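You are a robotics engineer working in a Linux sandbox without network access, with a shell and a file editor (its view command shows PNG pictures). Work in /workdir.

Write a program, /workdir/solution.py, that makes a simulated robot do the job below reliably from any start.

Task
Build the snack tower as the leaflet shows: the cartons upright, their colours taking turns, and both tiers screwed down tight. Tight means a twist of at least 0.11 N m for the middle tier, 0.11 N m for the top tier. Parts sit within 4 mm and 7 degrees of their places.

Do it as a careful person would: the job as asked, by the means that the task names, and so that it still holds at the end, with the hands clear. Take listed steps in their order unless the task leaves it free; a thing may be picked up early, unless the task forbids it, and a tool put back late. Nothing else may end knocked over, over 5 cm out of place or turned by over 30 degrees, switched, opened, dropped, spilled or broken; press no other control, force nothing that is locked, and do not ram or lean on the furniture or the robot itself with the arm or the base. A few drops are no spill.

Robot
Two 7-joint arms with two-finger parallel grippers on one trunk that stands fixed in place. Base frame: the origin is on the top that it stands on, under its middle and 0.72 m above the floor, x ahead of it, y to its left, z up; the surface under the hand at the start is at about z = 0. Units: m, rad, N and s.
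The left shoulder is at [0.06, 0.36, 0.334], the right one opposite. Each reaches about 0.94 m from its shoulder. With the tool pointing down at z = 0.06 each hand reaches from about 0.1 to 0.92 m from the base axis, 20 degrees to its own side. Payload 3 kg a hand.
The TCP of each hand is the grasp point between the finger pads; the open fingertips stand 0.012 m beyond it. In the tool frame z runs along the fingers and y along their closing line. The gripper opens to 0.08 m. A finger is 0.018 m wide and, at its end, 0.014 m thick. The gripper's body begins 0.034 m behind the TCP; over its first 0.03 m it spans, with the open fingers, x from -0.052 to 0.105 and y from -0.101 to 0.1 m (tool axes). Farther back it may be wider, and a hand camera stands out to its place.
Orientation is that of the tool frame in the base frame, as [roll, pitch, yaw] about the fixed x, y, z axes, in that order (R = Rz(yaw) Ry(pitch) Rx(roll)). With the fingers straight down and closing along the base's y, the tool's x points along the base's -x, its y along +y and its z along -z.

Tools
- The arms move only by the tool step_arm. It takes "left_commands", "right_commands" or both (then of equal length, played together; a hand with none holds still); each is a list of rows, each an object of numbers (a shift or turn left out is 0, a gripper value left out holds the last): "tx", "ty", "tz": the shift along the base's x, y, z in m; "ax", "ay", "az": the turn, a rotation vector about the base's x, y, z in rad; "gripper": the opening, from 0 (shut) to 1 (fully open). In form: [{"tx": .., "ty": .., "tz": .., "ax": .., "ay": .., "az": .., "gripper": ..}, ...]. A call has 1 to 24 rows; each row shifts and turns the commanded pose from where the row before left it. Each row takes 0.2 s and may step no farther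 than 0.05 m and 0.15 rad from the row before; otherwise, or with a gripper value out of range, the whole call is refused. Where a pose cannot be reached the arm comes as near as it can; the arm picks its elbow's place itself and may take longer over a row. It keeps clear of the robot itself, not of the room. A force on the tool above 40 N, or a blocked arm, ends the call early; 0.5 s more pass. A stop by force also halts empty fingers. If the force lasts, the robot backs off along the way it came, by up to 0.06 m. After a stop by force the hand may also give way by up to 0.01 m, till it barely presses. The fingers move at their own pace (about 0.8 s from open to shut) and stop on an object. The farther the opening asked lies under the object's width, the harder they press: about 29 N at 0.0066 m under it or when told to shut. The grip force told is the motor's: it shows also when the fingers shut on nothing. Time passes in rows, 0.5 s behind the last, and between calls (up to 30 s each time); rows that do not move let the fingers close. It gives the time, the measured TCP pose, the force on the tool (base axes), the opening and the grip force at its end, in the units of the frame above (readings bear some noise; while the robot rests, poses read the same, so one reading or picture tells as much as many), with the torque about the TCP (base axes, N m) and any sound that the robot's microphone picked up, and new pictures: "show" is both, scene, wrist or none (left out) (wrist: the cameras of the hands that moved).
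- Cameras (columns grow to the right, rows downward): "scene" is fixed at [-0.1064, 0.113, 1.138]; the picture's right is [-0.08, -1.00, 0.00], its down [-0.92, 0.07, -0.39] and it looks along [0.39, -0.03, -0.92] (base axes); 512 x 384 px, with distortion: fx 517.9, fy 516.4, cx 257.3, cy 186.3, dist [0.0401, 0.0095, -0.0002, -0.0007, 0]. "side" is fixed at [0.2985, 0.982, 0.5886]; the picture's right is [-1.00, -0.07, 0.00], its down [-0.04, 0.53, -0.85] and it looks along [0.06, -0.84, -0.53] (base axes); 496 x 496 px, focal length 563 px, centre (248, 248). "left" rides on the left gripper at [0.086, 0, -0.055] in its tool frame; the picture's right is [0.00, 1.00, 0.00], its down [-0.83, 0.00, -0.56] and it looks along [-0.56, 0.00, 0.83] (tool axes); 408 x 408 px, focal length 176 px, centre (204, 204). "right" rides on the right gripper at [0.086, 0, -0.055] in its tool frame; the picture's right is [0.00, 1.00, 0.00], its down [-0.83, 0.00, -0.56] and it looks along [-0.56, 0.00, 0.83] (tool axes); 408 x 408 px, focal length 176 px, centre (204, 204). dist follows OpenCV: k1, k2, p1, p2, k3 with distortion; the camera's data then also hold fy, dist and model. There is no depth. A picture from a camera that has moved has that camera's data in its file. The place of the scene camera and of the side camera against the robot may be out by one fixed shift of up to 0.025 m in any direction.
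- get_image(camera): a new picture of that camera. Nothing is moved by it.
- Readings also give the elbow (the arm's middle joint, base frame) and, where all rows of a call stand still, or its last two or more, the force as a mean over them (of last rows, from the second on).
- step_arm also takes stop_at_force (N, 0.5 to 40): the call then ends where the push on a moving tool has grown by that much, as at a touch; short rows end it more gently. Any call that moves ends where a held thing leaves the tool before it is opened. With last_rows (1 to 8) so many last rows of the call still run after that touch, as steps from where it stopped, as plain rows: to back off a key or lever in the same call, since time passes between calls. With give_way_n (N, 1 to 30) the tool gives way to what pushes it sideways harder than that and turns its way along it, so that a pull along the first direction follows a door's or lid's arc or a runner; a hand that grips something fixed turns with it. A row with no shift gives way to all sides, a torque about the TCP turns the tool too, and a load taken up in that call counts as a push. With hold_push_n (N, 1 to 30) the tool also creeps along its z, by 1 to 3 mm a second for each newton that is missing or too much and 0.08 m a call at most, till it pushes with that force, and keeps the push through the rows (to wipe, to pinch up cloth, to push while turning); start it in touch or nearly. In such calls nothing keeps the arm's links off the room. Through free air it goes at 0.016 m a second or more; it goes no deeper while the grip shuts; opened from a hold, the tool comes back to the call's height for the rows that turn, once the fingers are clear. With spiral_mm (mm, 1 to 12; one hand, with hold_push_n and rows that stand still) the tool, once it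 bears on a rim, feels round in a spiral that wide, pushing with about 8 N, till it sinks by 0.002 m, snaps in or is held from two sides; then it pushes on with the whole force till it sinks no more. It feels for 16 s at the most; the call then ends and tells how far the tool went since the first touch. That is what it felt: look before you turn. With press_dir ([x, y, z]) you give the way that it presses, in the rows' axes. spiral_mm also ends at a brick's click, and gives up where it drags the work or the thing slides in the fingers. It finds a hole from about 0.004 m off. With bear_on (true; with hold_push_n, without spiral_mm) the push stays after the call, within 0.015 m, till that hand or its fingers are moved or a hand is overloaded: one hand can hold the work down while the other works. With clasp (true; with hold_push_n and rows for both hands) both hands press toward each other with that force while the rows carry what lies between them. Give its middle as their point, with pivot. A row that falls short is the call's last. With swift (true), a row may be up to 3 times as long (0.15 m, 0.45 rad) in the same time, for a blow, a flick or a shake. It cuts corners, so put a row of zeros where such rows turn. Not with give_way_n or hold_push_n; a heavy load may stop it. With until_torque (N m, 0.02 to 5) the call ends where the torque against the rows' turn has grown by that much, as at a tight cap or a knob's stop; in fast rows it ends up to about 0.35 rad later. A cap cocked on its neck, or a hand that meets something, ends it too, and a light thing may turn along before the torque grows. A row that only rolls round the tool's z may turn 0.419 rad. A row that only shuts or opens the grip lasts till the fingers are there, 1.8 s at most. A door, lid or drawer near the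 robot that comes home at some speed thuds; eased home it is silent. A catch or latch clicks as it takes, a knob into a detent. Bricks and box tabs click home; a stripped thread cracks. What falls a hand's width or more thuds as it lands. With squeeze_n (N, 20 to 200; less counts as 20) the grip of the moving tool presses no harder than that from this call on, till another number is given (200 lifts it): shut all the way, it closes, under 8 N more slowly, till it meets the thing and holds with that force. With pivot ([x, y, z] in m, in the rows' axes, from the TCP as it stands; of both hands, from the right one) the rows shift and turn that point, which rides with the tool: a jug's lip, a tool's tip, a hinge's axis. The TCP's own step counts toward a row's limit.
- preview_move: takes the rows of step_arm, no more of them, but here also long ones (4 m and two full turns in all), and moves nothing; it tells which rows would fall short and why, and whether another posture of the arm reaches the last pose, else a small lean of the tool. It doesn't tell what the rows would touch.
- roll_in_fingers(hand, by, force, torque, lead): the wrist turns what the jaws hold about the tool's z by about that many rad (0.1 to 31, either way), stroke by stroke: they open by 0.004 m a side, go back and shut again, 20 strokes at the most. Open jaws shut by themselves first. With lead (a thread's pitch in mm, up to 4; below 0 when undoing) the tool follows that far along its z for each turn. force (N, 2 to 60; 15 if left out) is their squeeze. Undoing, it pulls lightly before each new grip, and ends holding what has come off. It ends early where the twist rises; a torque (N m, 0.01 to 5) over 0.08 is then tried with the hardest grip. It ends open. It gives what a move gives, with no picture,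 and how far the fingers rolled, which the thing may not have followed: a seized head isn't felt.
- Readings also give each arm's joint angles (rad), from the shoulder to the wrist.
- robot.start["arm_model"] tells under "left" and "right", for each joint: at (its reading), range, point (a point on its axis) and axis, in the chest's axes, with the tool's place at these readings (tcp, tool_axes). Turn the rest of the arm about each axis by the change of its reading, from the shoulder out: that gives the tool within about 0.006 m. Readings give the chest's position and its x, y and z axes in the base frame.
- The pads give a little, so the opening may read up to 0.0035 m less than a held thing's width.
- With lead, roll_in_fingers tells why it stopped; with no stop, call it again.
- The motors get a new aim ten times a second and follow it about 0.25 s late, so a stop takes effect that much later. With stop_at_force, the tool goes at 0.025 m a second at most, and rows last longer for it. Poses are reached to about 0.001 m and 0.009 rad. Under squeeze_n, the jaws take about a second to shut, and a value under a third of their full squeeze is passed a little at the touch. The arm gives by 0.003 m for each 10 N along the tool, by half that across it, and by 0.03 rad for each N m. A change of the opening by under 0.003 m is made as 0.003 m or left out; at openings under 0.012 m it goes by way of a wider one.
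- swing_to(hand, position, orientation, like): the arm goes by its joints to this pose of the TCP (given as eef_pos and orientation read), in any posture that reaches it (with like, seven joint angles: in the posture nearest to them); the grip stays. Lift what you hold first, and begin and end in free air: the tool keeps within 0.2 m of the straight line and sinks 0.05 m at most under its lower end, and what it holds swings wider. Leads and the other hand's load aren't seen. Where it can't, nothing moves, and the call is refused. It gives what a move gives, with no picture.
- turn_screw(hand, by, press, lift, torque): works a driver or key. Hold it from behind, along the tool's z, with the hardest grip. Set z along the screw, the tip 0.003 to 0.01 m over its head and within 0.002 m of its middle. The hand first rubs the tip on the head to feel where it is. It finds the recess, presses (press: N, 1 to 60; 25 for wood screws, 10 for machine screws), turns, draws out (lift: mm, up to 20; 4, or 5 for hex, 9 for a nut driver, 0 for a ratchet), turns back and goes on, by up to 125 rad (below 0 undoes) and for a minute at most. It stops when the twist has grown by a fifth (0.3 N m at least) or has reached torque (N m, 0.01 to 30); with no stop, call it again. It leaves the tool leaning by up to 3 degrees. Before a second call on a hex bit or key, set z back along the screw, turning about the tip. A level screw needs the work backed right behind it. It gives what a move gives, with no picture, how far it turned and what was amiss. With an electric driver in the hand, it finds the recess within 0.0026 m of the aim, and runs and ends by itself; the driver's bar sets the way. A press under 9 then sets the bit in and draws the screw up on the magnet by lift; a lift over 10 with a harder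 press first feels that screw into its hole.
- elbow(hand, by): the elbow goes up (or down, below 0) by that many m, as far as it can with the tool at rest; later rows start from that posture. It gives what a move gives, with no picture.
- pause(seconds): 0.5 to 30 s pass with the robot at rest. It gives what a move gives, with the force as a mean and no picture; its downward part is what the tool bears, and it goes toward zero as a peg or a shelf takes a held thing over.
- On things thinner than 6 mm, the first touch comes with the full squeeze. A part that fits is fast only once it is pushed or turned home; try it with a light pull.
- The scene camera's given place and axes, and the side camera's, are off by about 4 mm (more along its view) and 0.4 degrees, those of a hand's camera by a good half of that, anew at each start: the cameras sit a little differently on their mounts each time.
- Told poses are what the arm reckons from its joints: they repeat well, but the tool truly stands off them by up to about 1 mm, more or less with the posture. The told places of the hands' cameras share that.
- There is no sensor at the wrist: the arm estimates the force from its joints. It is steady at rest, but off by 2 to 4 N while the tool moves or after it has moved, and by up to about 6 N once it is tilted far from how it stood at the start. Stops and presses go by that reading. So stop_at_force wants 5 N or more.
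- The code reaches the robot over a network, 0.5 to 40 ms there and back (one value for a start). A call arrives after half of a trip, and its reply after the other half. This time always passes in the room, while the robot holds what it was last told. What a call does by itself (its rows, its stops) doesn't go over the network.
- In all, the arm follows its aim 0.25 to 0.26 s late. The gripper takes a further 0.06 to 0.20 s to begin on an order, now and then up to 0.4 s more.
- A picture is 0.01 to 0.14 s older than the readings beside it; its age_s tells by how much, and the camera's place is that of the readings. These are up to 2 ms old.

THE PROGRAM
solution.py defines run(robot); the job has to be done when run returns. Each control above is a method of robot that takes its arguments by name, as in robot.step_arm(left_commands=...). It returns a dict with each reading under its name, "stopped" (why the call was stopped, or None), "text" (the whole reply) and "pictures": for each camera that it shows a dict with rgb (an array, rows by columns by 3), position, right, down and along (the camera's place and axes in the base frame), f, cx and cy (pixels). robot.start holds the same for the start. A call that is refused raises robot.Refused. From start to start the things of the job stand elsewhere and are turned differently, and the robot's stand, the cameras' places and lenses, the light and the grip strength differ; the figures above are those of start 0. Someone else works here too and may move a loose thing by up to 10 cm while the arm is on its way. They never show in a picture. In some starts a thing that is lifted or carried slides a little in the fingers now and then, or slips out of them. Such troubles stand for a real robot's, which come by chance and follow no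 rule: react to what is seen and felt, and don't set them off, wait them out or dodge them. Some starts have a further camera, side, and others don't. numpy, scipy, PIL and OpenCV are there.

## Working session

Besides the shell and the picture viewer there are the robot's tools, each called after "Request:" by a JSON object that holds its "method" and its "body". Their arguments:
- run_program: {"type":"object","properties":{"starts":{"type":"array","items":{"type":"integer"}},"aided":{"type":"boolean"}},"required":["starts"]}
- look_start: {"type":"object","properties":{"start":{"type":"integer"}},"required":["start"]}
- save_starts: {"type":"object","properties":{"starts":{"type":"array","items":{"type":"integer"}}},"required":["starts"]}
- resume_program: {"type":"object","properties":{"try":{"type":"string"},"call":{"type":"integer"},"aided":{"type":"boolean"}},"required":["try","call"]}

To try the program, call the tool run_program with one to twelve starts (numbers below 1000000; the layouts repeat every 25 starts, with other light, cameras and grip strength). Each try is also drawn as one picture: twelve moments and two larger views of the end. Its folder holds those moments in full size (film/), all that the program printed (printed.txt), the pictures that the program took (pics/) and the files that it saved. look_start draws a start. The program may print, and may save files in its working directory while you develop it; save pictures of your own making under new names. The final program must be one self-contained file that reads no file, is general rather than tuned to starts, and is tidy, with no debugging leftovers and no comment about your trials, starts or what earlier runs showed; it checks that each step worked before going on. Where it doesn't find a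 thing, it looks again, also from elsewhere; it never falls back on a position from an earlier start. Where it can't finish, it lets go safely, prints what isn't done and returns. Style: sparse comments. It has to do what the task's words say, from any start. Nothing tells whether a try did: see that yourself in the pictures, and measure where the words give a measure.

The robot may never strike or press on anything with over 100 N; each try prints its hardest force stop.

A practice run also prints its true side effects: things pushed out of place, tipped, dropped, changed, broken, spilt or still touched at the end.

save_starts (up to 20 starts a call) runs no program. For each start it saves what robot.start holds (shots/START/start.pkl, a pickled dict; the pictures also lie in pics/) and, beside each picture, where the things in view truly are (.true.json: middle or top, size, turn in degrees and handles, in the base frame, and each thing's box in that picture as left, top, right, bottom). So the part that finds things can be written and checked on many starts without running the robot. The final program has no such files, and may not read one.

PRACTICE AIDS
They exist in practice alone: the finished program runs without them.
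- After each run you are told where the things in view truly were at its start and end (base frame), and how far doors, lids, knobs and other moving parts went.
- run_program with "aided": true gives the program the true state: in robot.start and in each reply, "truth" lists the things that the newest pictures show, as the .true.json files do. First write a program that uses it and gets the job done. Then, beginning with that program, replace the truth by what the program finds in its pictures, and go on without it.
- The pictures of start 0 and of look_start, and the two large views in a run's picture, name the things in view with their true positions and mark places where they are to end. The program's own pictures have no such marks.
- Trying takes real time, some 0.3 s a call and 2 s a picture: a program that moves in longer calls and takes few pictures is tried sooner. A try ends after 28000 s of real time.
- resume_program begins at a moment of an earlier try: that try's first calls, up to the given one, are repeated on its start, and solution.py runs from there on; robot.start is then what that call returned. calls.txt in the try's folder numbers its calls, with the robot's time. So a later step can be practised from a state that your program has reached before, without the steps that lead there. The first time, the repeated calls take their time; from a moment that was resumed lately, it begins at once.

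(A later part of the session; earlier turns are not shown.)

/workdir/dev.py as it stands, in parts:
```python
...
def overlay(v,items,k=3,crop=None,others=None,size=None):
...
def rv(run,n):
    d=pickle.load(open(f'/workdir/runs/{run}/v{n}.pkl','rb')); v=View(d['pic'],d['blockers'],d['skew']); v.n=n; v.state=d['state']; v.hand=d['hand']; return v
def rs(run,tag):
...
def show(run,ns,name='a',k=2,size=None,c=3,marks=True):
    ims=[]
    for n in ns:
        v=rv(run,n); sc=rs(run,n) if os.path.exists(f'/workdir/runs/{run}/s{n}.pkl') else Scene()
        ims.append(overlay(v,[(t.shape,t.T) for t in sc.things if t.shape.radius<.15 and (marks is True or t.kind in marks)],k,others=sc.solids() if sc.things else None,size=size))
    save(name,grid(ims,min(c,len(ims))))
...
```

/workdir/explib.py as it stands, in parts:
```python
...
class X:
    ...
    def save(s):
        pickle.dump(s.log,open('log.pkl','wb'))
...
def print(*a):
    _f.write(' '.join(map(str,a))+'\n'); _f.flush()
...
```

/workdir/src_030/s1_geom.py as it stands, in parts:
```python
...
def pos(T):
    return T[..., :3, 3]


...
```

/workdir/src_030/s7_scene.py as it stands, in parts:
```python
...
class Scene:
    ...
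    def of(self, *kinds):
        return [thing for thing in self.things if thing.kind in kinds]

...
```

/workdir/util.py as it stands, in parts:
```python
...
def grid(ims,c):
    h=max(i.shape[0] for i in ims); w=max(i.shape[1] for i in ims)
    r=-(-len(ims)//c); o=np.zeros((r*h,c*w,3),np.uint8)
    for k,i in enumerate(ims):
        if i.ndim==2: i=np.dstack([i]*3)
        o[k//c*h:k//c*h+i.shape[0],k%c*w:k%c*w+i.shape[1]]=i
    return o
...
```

```bash
cd /workdir && export OMP_NUM_THREADS=1 && python -c "
from dev import *
show('030_start71',[142,143,144,146,148,152],size=520)
sc=rs('030_start71','f12'); print([(t.kind,pos(t.T).round(3),round(t.quality,2)) for t in sc.of('holder','lollipop','parts board')])
"; sed -n 1,139p src/s4_find.py
```

```text
[('holder', array([ 0.279, -0.353,  0.008]), 0.83), ('parts board', array([ 0.38 , -0.254, -0.   ]), 0.87), ('lollipop', array([ 0.165, -0.424,  0.011]), 0.89), ('lollipop', array([ 0.306, -0.308,  0.018]), 0.8), ('lollipop', array([ 0.311, -0.343,  0.019]), 0.78)]


# ---------------------------------------------------------------- finding things

CELL = 0.003
GRID_X, GRID_Y = np.arange(0.0, 0.72, CELL), np.arange(-0.78, 0.80, CELL)
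LEVEL = spread_of((0.02, 0.02, 0.0004), (0.003, 0.003, 0.4))
NEARLY_LEVEL = spread_of((0.02, 0.02, 0.003), (0.04, 0.04, 0.4))
HUES = {'red': (-10, 14, 0.42), 'pink': (-55, -10, 0.25), 'teal': (130, 197, 0.27), 'yellow': (36, 60, 0.56),
        'orange': (4, 26, 0.56), 'purple': (250, 296, 0.3)}


class Thing:
    def __init__(self, kind, T, quality=1.0, views=()):
        self.kind, self.shape, self.T, self.quality = kind, SHAPES[kind], T, quality
        self.views, self.doubted, self.seated, self.tight = list(views), False, False, kind not in TIERS
        self.right_way_up, self.turned, self.times_set_aside, self.false_alarms = 0.0, 0.0, 0, 0

    @property
    def solids(self):
        return moved(self.shape.solids, self.T)


def solids_of(things):
    return join(*[thing.solids for thing in things])


def blocked(eye, points, solids, share=0.99):
    enter, leave = ray_spans(eye, points - eye, solids)
    return ((enter < leave) & (leave > 0) & (enter < share)).any(1)


def hidden(view, points, solids):
    return blocked(pos(view.T), points, join(solids, view.blockers))


def best_views(views, point, count, solids=join()):
    """The views that show a point largest."""
    sizes = []
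    for view in views:
        pixel, depth = view.project(point[None])
        sizes.append(1 / depth[0] if view.shows(pixel)[0] and not hidden(view, point[None], solids)[0] else 0)
    sizes = np.array(sizes) / [norm(pos(view.T) - point) for view in views]
    return [views[k] for k in np.argsort(-sizes)[:count] if sizes[k] > 0]


def cover(view, solids):
    """A mask of the pixels that solids take up."""
    mask = np.zeros(view.rgb.shape[:2], np.uint8)
    n = sphere_points(40)
    for s in solids:
        corner = np.sign(n) if not s['round'] else np.c_[unit(n[:, :2]), np.sign(n[:, 2])]
        pixels, depth = view.project(apply(s['T'], corner * s['half'] + n * s['grow'] * 1.06))
        if (depth > 0.02).sum() > 3:
            cv2.fillConvexPoly(mask, cv2.convexHull(np.round(pixels[depth > 0.02]).astype(np.int32)), 1)
    return mask > 0


def unblocked(view):
    mask = ~cover(view, view.blockers)
    mask[BODY_ROW:] = False
    return mask


def on_plane(view, image, z, xs=GRID_X, ys=GRID_Y):
    """A picture laid on a level plane; zero where it doesn't reach."""
    K = np.array([[view.f, 0, view.centre[0]], [0, view.f, view.centre[1]], [0, 0, 1]])
    plane = np.stack([(0, ys[1] - ys[0], 0), (xs[1] - xs[0], 0, 0), (xs[0], ys[0], z) - pos(view.T)], 1)
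    flat = cv2.warpPerspective(image, K @ axes(view.T).T @ plane, (len(ys), len(xs)),
                               flags=cv2.INTER_LINEAR | cv2.WARP_INVERSE_MAP)
    x, y = xs[:, None] - view.T[0, 3], ys - view.T[1, 3]
    flat[(x * x + y * y > 0.42 ** 2) | (x * view.T[0, 2] + y * view.T[1, 2] < (view.T[2, 3] - z) * view.T[2, 2])] = 0
    return flat


def outline_matches(kind, views, others, height, yaws, owners=(0,), count=3, least=(0, -1)):
    """Level poses at which the upper edges of some of a shape's solids show up best."""
    shape = SHAPES[kind]
    e = shape.edges[np.isin(shape.edges['owner'], owners) & ((shape.edges['a'] + shape.edges['b'])[:, 2] > 0.9)]
    e = e[dot(e['a'], e['p']) > 0] if kind == 'hoop' else e
    e = e[::max(1, len(e) // 48)]
    ways = around(16)[:, :2, 0]
    steps, seen = np.zeros((8, len(GRID_X), len(GRID_Y)), np.float32), 0.7
    for view in views:
        tone = np.log(view.rgb + 10) @ np.float32(TONES[shape.solids['paint'][owners[0]]])
        valid = np.float32(unblocked(view) & ~cover(view, others))
        tone, valid = cv2.split(on_plane(view, np.dstack([tone, valid]), height + e['p'][0, 2]))
        valid = cv2.erode(np.float32(valid > 0.99), np.ones((3, 3)))
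        slope = [cv2.Sobel(tone, cv2.CV_32F, 1 - k, k) * valid / 3 for k in (1, 0)]
        steps += np.clip(-np.tensordot(np.float32(ways[:8]), slope, 1), -1, 1)
        seen = seen + valid
    pad = int(shape.radius / CELL) + 2
    steps = np.pad(np.concatenate([steps, -steps]) / seen, ((0, 0), (pad, pad), (pad, pad)))
    scores = np.zeros((len(yaws), len(GRID_X), len(GRID_Y)), np.float32)
    for score, yaw in zip(scores, yaws):
        cells = np.round(apply(rz(yaw), e['p']) / CELL).astype(int) + pad
        for (i, j, _), k in zip(cells, (apply(rz(yaw), e['a'] + e['b'])[:, :2] @ ways.T).argmax(1)):
            score += steps[k, i:i + len(GRID_X), j:j + len(GRID_Y)]
    scores[:, (GRID_X < least[0])[:, None] | (GRID_Y < least[1])], poses = -1e9, []
    for _ in range(count):
        k, i, j = np.unravel_index(scores.argmax(), scores.shape)
        poses.append(at(GRID_X[i], GRID_Y[j], height) @ rz(yaws[k]))
        scores[:, max(i - 5, 0):i + 6, max(j - 5, 0):j + 6] = -1e9
    return poses


def best_fit(kind, poses, views, others, windows=(4, 2.5, 1.5), weight=LOOSE, count=5):
    things = []
    for T in poses:
        near = views if SHAPES[kind].radius > 0.15 else best_views(views, pos(T), count)
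        things.append(Thing(kind, *fit_pose(SHAPES[kind], T, near, others, windows, weight=weight), near))
    return max(things, key=lambda thing: thing.quality)


def mean_tone(views, paint, points, apart_from=join()):
    total, count = 0.0, 1e-6
    for view in views:
        pixels = view.project(points)[0]
        valid = view.shows(pixels) & (lookup(np.float32(cover(view, apart_from)), pixels) == 0)
        total = total + np.log(lookup(view.rgb, pixels) + 10) @ TONES[paint] * valid
        count = count + valid
    return total / count + np.zeros(points.shape[:-1])


def with_best_heading(thing):
    """The pose turned so that the pockets, holes or bow lie where the views show them."""
    if thing.kind == 'hoop':
        paint, wall = 'purple', thing.solids[:-1]
        marks = np.stack(mesh(np.linspace(-0.024, 0.024, 13), [-0.086, -0.091], [0.011, 0.016]), 1)
    else:
        paint, wall, e = 'brown', join(), thing.shape.edges
        e = e[(thing.shape.solids['paint'][e['owner']] == paint) & ((e['a'] + e['b'])[:, 2] > 0.9)]
        marks = e['p'] - 0.001 * (e['a'] + e['b'])
    poses = thing.T @ around(180)
    scores = mean_tone(thing.views, paint, apply(poses, marks), wall).mean(1)
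    return thing.T if thing.kind == 'hoop' and scores.max() < 0.6 else poses[scores.argmax()]


def fit_round(kind, T, views, others, weight):
```

View /workdir/v/a.png

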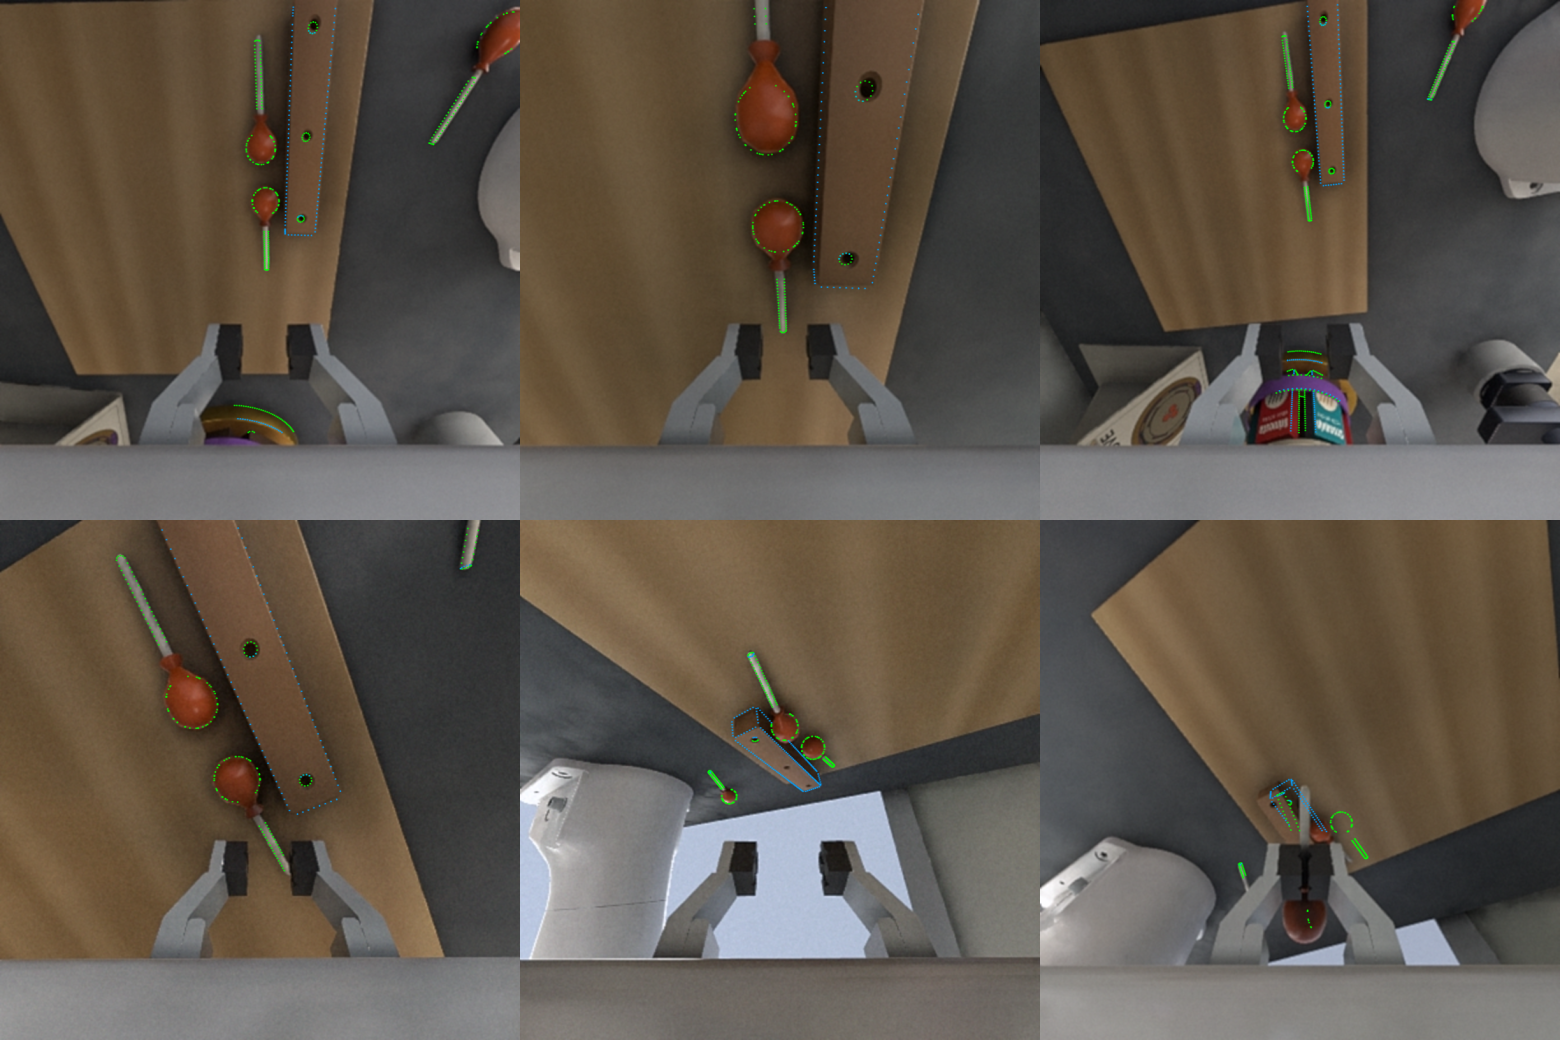

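```bash
cd /workdir && export OMP_NUM_THREADS=1 && python -c "
from dev import *
for n in [1,140,141,142,143,144,145,146,147,148,149,150,151,152,153]:
    v=rv('030_start71',n); print(n,v.state['time_s'],[(t['centre'],t.get('yaw')) for t in v.state['truth'] if 'lolli' in t['name']], set(t['name'] for t in v.state['truth'] if not any(k in t['name'] for k in ('carton','lolli','hoop'))))
sc=rs('030_start71',248)
ims=[]
for n in (144,148,149,150,151,250):
    v=rv('030_start71',n); sc=rs('030_start71',n); ims.append(overlay(v,[(t.shape,t.T) for t in sc.of('holder','parts board','lollipop')],2,size=520))
save('a',grid(ims,3))
"
```

```text
1 1.8 [([0.316, -0.37, 0.015], -173.0), ([0.171, -0.398, 0.007], -11.0), ([0.304, -0.281, 0.017], 9.0)] {'middle tier', 'gold tower base'}
140 733.5 [([0.316, -0.37, 0.015], -173.0), ([0.171, -0.398, 0.007], -11.0), ([0.302, -0.277, 0.015], 10.0)] {'middle tier', 'gold tower base'}
141 783.1 [([0.316, -0.37, 0.015], -173.0), ([0.171, -0.398, 0.007], -11.0), ([0.302, -0.277, 0.015], 10.0)] {'middle tier', 'gold tower base'}
142 791.6 [([0.316, -0.37, 0.015], -173.0), ([0.171, -0.398, 0.007], -11.0), ([0.302, -0.277, 0.015], 10.0)] {'middle tier', 'gold tower base'}
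143 795.9 [([0.316, -0.37, 0.015], -173.0), ([0.171, -0.398, 0.007], -11.0), ([0.302, -0.277, 0.015], 10.0)] {'middle tier', 'gold tower base'}
144 803.6 [([0.316, -0.37, 0.015], -173.0), ([0.171, -0.398, 0.007], -11.0), ([0.302, -0.277, 0.015], 10.0)] {'middle tier', 'gold tower base'}
145 813.5 [([0.316, -0.37, 0.015], -173.0), ([0.171, -0.398, 0.007], -11.0), ([0.302, -0.277, 0.015], 10.0)] {'middle tier', 'gold tower base'}
146 815.3 [([0.316, -0.37, 0.015], -173.0), ([0.171, -0.398, 0.007], -11.0), ([0.302, -0.277, 0.015], 10.0)] {'middle tier', 'gold tower base'}
147 825.1 [([0.316, -0.37, 0.015], -173.0), ([0.171, -0.398, 0.007], -11.0), ([0.3, -0.277, 0.015], 6.0)] {'middle tier', 'gold tower base'}
148 832.5 [([0.316, -0.37, 0.015], -173.0), ([0.171, -0.398, 0.007], -11.0), ([0.3, -0.277, 0.015], 6.0)] {'middle tier', 'gold tower base'}
149 839.8 [([0.316, -0.37, 0.015], -173.0), ([0.171, -0.398, 0.007], -11.0), ([0.3, -0.277, 0.015], 6.0)] {'middle tier', 'gold tower base'}
150 844.7 [([0.316, -0.37, 0.015], -173.0), ([0.171, -0.398, 0.007], -11.0), ([0.3, -0.277, 0.015], 6.0)] {'middle tier', 'gold tower base'}
151 848.9 [([0.316, -0.37, 0.015], -173.0), ([0.171, -0.398, 0.007], -11.0), ([0.3, -0.277, 0.015], 6.0)] {'middle tier', 'gold tower base'}
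152 854.6 [([0.296, -0.367, 0.015], 179.0), ([0.171, -0.398, 0.007], -11.0), ([0.299, -0.275, 0.132], -11.0)] {'middle tier', 'gold tower base'}
153 856.3 [([0.296, -0.367, 0.015], 179.0), ([0.171, -0.398, 0.007], -11.0), ([0.301, -0.333, 0.19], -5.0)] {'middle tier', 'gold tower base'}
```

View /workdir/v/a.png

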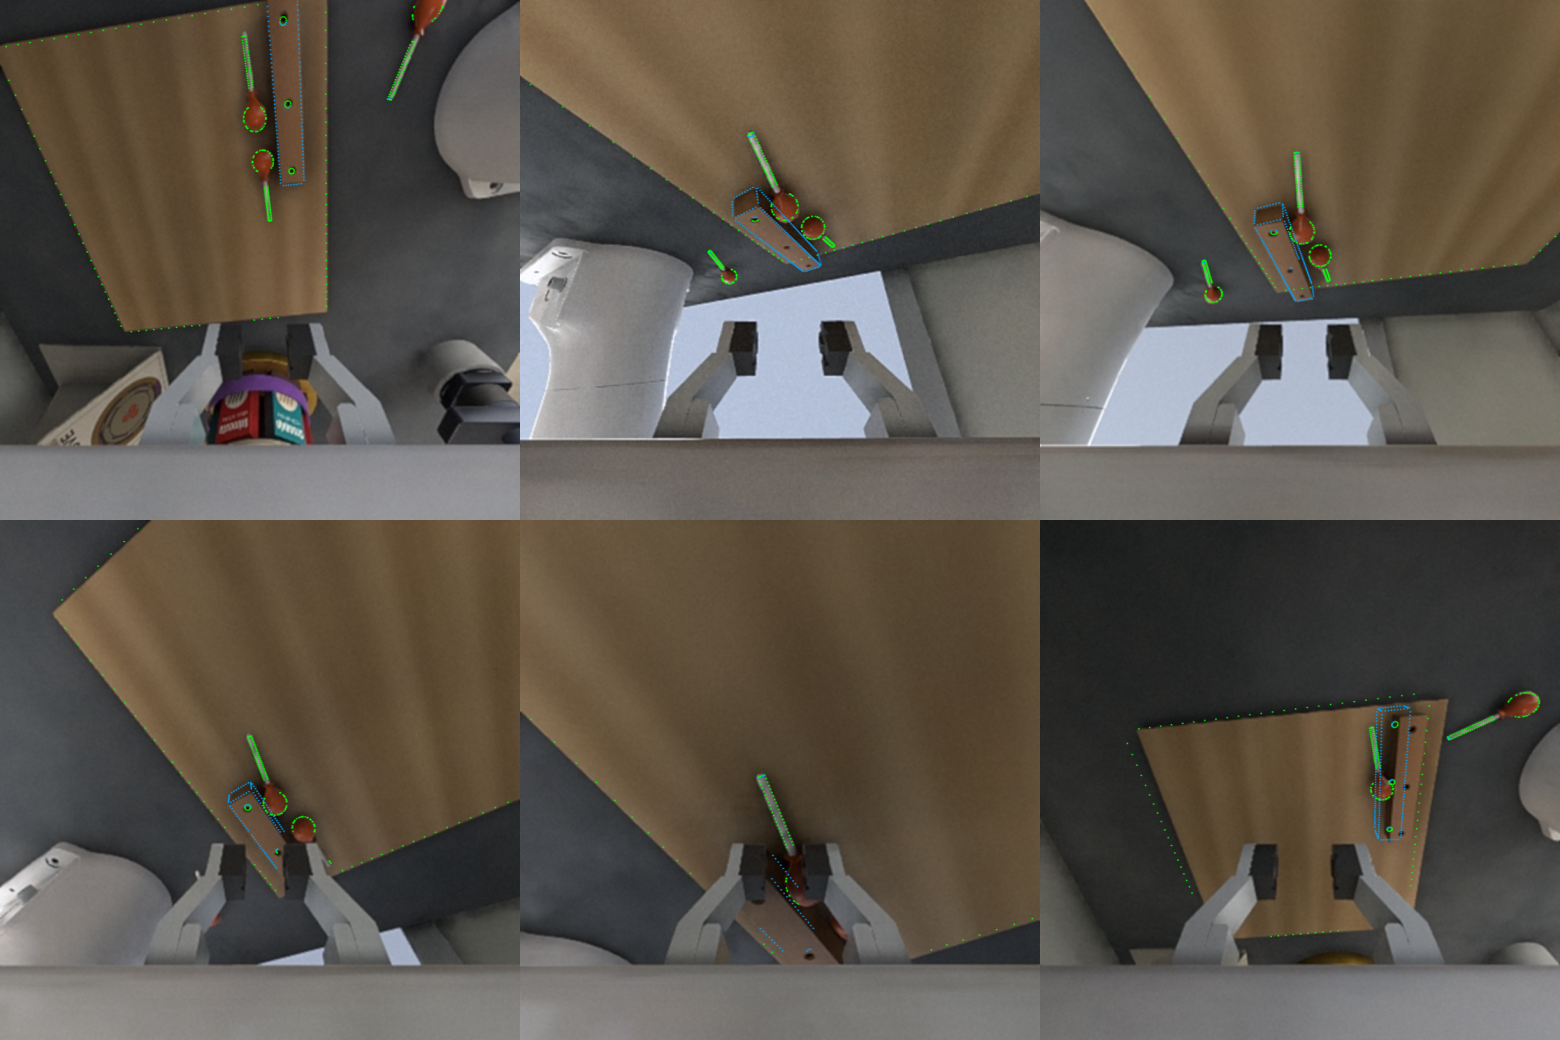

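```bash
cd /workdir && for s in 56 53 38 54 59 35 42; do echo == $s; grep -v '^   [0-9]' runs/030_start$s/out.txt | grep -B1 'not where' | grep -v 'SETBACK\|^--' | sed 's/err([^)]*) tilt [^;]*;//g' | cut -c8-170; done
```

```text
== 56
v63 0.1s teal q0.88 d(-0.3 0.4 -0.4|-0.3 0.1 -0.0)  DOUBT yellow[0.21 0.28 0.01]
v79 0.1s hoop q0.68 d(0.5 -0.6 -2.0|-4.5 8.0 -155.7) 
v133 0.1s hold q0.88 (1.7 -0.1 2.8|-0.4 1.2 0.4)  middle q0.54 d(0.0 0.0 0.0|0.0 0.0 0.0)  DOUBT middle[ 0.31 -0.08  0.11]
v136 0.1s hold q0.85 (1.7 -0.2 2.8|-0.6 1.3 0.4)  middle q0.57 d(0.0 0.0 0.0|0.0 0.0 0.0)  DOUBT middle[ 0.32 -0.08  0.11]
v139 0.1s hold q0.88 (1.7 -0.1 2.8|-0.4 1.2 0.3)  middle q0.59 d(0.0 0.0 0.0|0.0 0.0 0.0)  DOUBT middle[ 0.32 -0.08  0.11]
v142 0.1s hold q0.88 (1.8 -0.1 2.7|-0.4 1.3 0.3)  middle q0.58 d(0.0 0.0 0.0|0.0 0.0 0.0)  DOUBT middle[ 0.32 -0.08  0.11]
v145 0.1s hold q0.88 (2.9 -0.1 4.1|-0.5 2.2 0.1)  middle q0.58 d(0.0 0.0 0.0|0.0 0.0 0.0)  DOUBT middle[ 0.32 -0.08  0.11]
v148 0.1s hold q0.81 (2.8 -0.1 4.0|-0.4 2.2 0.1)  middle q0.56 d(0.0 0.0 0.0|0.0 0.0 0.0)  DOUBT middle[ 0.32 -0.08  0.11]
v158 0.1s hold q0.77 (-3.1 0.1 3.7|0.3 -3.4 0.2)  middle q0.52 d(0.0 0.0 0.0|0.0 0.0 0.0)  DOUBT middle[ 0.32 -0.08  0.11] DOUBT teal[ 0.32 -0.14  0.06] DOUBT red[
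v166 0.1s yellow q0.65 d(1.8 -0.4 -0.8|-2.8 8.8 1.4) 
v167 0.1s yellow q0.94 d(-0.8 2.3 -5.4|-0.8 11.4 3.6) 
v172 0.9s hold q0.65 (-4.3 -0.1 1.9|-0.0 -2.5 0.3)  middle q0.59 d(0.0 0.0 0.0|0.0 0.0 0.0)  DOUBT middle[ 0.32 -0.08  0.11] DOUBT yellow[ 0.34 -0.12  0.14]
v175 0.8s hold q0.71 (-5.5 -0.3 2.5|-0.2 2.5 0.7)  middle q0.59 d(0.0 0.0 0.0|0.0 0.0 0.0)  DOUBT middle[ 0.32 -0.08  0.11] DOUBT yellow[ 0.34 -0.12  0.14]
v178 0.7s hold q0.65 (-1.5 -0.0 2.0|0.1 -0.5 0.2)  middle q0.59 d(0.0 0.0 0.0|0.0 0.0 0.0)  DOUBT middle[ 0.32 -0.08  0.11] DOUBT yellow[ 0.34 -0.12  0.14]
v183 0.7s hold q0.62 (-0.9 0.0 7.0|-0.3 0.1 0.1)  middle q0.59 d(0.0 0.0 0.0|0.0 0.0 0.0)  DOUBT middle[ 0.32 -0.08  0.11] DOUBT yellow[ 0.34 -0.12  0.14]
v188 0.1s hold q0.78 (-0.9 0.0 7.1|-0.2 0.1 0.0)  middle q0.59 d(0.0 0.0 0.0|0.0 0.0 0.0)  DOUBT middle[ 0.32 -0.08  0.11] DOUBT yellow[ 0.34 -0.12  0.14]
v200 0.1s hold q0.74 (-0.5 -0.0 0.3|0.1 -1.4 -0.2)  middle q0.59 d(0.0 0.0 0.0|0.0 0.0 0.0)  DOUBT middle[ 0.32 -0.08  0.11]
v203 0.7s hold q0.74 (-1.5 0.1 3.6|0.2 -2.4 0.0)  middle q0.59 d(0.0 0.0 0.0|0.0 0.0 0.0)  DOUBT middle[ 0.32 -0.08  0.11] DOUBT yellow[ 0.34 -0.12  0.14]
v206 0.6s hold q0.63 (-1.4 0.1 3.8|-0.0 -1.8 -0.1)  middle q0.59 d(0.0 0.0 0.0|0.0 0.0 0.0)  DOUBT middle[ 0.32 -0.08  0.11] DOUBT yellow[ 0.34 -0.12  0.14]
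v209 0.1s hold q0.87 (-1.9 0.1 8.0|0.3 -3.0 0.1)  middle q0.59 d(0.0 0.0 0.0|0.0 0.0 0.0)  DOUBT middle[ 0.32 -0.08  0.11] DOUBT yellow[ 0.34 -0.12  0.14]
v212 0.7s hold q0.63 (-1.7 0.2 8.1|0.3 -3.0 -0.1)  middle q0.59 d(0.0 0.0 0.0|0.0 0.0 0.0)  DOUBT middle[ 0.32 -0.08  0.11] DOUBT yellow[ 0.34 -0.12  0.14]
v215 0.1s hold q0.89 (-1.5 0.1 8.1|0.1 -2.8 -0.0)  middle q0.59 d(0.0 0.0 0.0|0.0 0.0 0.0)  DOUBT middle[ 0.32 -0.08  0.11] DOUBT yellow[ 0.34 -0.12  0.14]
v221 0.1s yellow q0.81 d(-1.7 -4.4 2.4|-0.7 -3.4 -0.2) 
v222 0.1s yellow q0.93 d(0.1 0.3 0.6|11.2 -9.1 1.1) 
v240 0.1s hold q0.81 (0.0 -0.0 0.6|0.0 -0.0 0.0)  DOUBT red[ 0.37 -0.11  0.06]
== 53
v31 0.7s hold q0.50 (-1.5 0.1 0.8|0.3 0.6 -0.4)  base q0.68 d(-0.2 -0.1 0.0|-0.0 -0.0 -0.1)  DOUBT teal[0.35 0.02 0.06]
v55 0.1s hold q0.75 (-0.8 0.4 1.8|0.2 0.9 -0.3)  base q0.48 d(-1.0 3.6 0.0|0.0 0.0 -0.2)  DOUBT red[0.44 0.1  0.06]
v109 0.1s pink q0.92 d(0.1 0.1 0.1|0.0 -0.5 0.2)  DOUBT middle[0.39 0.06 0.11]
v116 0.1s hold q0.85 (-0.4 -0.1 0.9|-0.1 -0.7 0.1)  middle q0.60 d(0.0 0.0 0.0|0.0 0.0 0.0)  DOUBT middle[0.39 0.05 0.11] DOUBT pink[0.43 0.08 0.14]
v126 0.1s hold q0.82 (0.3 0.0 0.7|-0.5 -0.7 0.0)  DOUBT red[0.38 0.11 0.06]
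v136 0.1s pink q0.73 d(1.1 2.7 -0.8|5.1 -3.5 -4.7) 
v137 0.1s pink q0.78 d(-0.1 -0.0 -0.3|-0.3 0.4 -0.1)  DOUBT red[ 0.41 -0.01  0.06]
v144 0.1s hold q0.86 (0.3 -0.1 1.6|0.2 -1.2 0.1)  middle q0.58 d(-0.2 -1.0 0.0|0.0 0.0 -0.5)  DOUBT pink[0.36 0.02 0.14]
v181 0.1s hold q0.89 (0.0 0.0 0.6|-0.0 -0.0 0.0)  DOUBT holder[ 0.3  -0.34  0.01]
v191 0.1s hold q0.89 (0.0 0.0 0.6|-0.0 -0.0 0.0)  DOUBT holder[ 0.3  -0.34  0.01]
v201 0.1s hold q0.89 (0.0 0.0 0.6|-0.0 -0.0 0.0)  DOUBT holder[ 0.3  -0.34  0.01]
v211 0.0s hold q0.89 (0.0 0.0 0.6|-0.0 -0.0 0.0)  DOUBT holder[ 0.3  -0.34  0.01]
v221 0.1s hold q0.89 (0.0 0.0 0.6|-0.0 -0.0 0.0)  DOUBT holder[ 0.3  -0.34  0.01]
v238 0.1s lollipop q0.81 d(-0.5 -0.5 -0.6|0.5 -0.5 0.0)  DOUBT holder[ 0.3  -0.34  0.01]
v258 0.1s lollipop q0.82 d(0.7 0.2 1.4|-1.2 1.0 0.5)  DOUBT holder[ 0.3  -0.34  0.01]
v268 0.1s lollipop q0.83 d(-0.1 -0.1 -0.0|-0.1 0.1 -0.1)  DOUBT holder[ 0.3  -0.34  0.01]
== 38
v123 0.1s hold q0.81 (-0.5 -0.1 0.5|-0.5 -0.1 0.4)  middle q0.69 d(0.0 0.0 0.0|0.0 0.0 0.0)  DOUBT middle[0.34 0.09 0.11] DOUBT yellow[0.33 0.04 0.14]
v125 0.1s hold q0.80 (-0.4 0.0 0.6|-0.5 -0.1 0.2)  middle q0.69 d(0.0 0.0 0.0|0.0 0.0 0.0)  DOUBT middle[0.34 0.09 0.11] DOUBT yellow[0.33 0.04 0.14]
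v127 0.1s hold q0.79 (-0.2 0.0 0.6|-0.3 -0.0 0.2)  middle q0.69 d(0.0 0.0 0.0|0.0 0.0 0.0)  DOUBT middle[0.34 0.09 0.11] DOUBT yellow[0.33 0.04 0.14]
v129 0.1s hold q0.81 (-0.2 0.1 0.6|-0.2 0.0 -0.0)  middle q0.69 d(0.0 0.0 0.0|0.0 0.0 0.0)  DOUBT middle[0.34 0.09 0.11]
v131 0.1s hold q0.81 (-0.1 0.1 0.6|-0.3 0.1 -0.0)  middle q0.69 d(0.0 0.0 0.0|0.0 0.0 0.0)  DOUBT middle[0.34 0.09 0.11]
v133 0.1s hold q0.80 (-0.1 0.1 0.7|-0.5 0.2 0.0)  middle q0.69 d(0.0 0.0 0.0|0.0 0.0 0.0)  DOUBT middle[0.34 0.09 0.11]
v150 1.1s hold q0.46 (0.1 0.0 0.4|-0.0 0.4 -0.0) ; middle q0.65 d(-0.1 -0.1 0.0|0.0 0.0 0.2)  DOUBT red[0.4  0.1  0.06]
v199 0.1s hold q0.83 (-0.1 -0.0 -0.4|-0.0 -0.0 -0.0)  DOUBT lollipop[0.35 0.1  0.26]
== 54
v149 0.7s hold q0.70 (-0.5 -0.0 0.8|-0.5 -7.3 -0.0)  middle q0.62 d(0.0 0.0 0.0|0.0 0.0 0.0)  DOUBT middle[0.37 0.1  0.11] DOUBT teal[0.34 0.05 0.06] DOUBT pink[0.
v153 1.0s hold q0.68 (1.1 0.0 5.1|-0.2 -5.2 -0.0)  middle q0.62 d(0.5 0.1 0.0|0.0 0.0 0.6)  DOUBT yellow[0.35 0.05 0.14]
v155 0.8s hold q0.67 (1.0 0.1 5.3|-0.0 -5.1 -0.1)  middle q0.60 d(-0.3 -0.6 0.0|0.0 0.0 -0.0)  DOUBT yellow[0.35 0.05 0.14]
v193 0.1s lollipop q0.85 d(-9.8 0.5 0.9|-1.7 -2.0 15.7) 
v194 0.1s lollipop q0.85 d(2.0 -4.0 -9.7|-1.9 -1.0 0.2) 
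== 59
v31 0.1s hold q0.83 (-0.9 -0.0 1.2|0.2 1.2 -0.4)  base q0.67 d(0.0 0.0 0.0|0.0 0.0 -0.2)  DOUBT teal[0.33 0.06 0.06]
v34 0.1s hold q0.83 (-0.9 -0.1 1.2|0.2 1.1 -0.5)  base q0.68 d(-0.1 -0.1 0.0|0.0 0.0 -0.5)  DOUBT teal[0.33 0.06 0.06]
v70 0.1s teal q0.85 d(0.0 0.0 0.0|0.0 0.0 0.0)  DOUBT teal[0.19 0.27 0.01]
v103 0.1s hold q0.86 (-1.5 -0.1 3.0|-0.2 -2.7 0.1)  base q0.55 d(0.0 0.0 0.0|0.0 0.0 -0.1)  DOUBT red[0.3  0.01 0.06]
v115 0.1s hoop q0.82 d(-0.1 0.4 0.3|0.0 0.0 38.0) 
== 35
v81 0.1s hoop q0.79 d(0.5 -0.6 -0.5|-0.0 -0.0 -156.0) 
v164 1.2s hold q0.51 (0.5 -0.1 0.7|-0.4 0.1 0.1) ; middle q0.71 d(-0.1 0.0 0.0|0.0 0.0 0.1)  DOUBT red[ 0.35 -0.06  0.06]
v213 0.1s hold q0.89 (-0.8 0.0 -0.2|0.0 -0.0 -0.0)  DOUBT lollipop[ 0.3  -0.08  0.26]
== 42
v130 0.1s hold q0.82 (-0.7 -0.1 1.5|0.1 0.2 -0.1)  middle q0.68 d(0.0 0.0 0.0|0.0 0.0 0.0)  DOUBT middle[0.31 0.   0.11] DOUBT teal[ 0.37 -0.    0.06] DOUBT teal[0
v139 0.1s hold q0.84 (-1.3 -0.0 6.5|-0.4 -0.8 -0.6)  middle q0.68 d(0.0 0.0 0.0|0.0 0.0 0.0)  DOUBT middle[0.31 0.   0.11] DOUBT teal[ 0.37 -0.    0.06] DOUBT teal
v177 0.1s lollipop q0.46 d(3.5 -1.5 0.6|-2.0 1.4 -14.1) 
```

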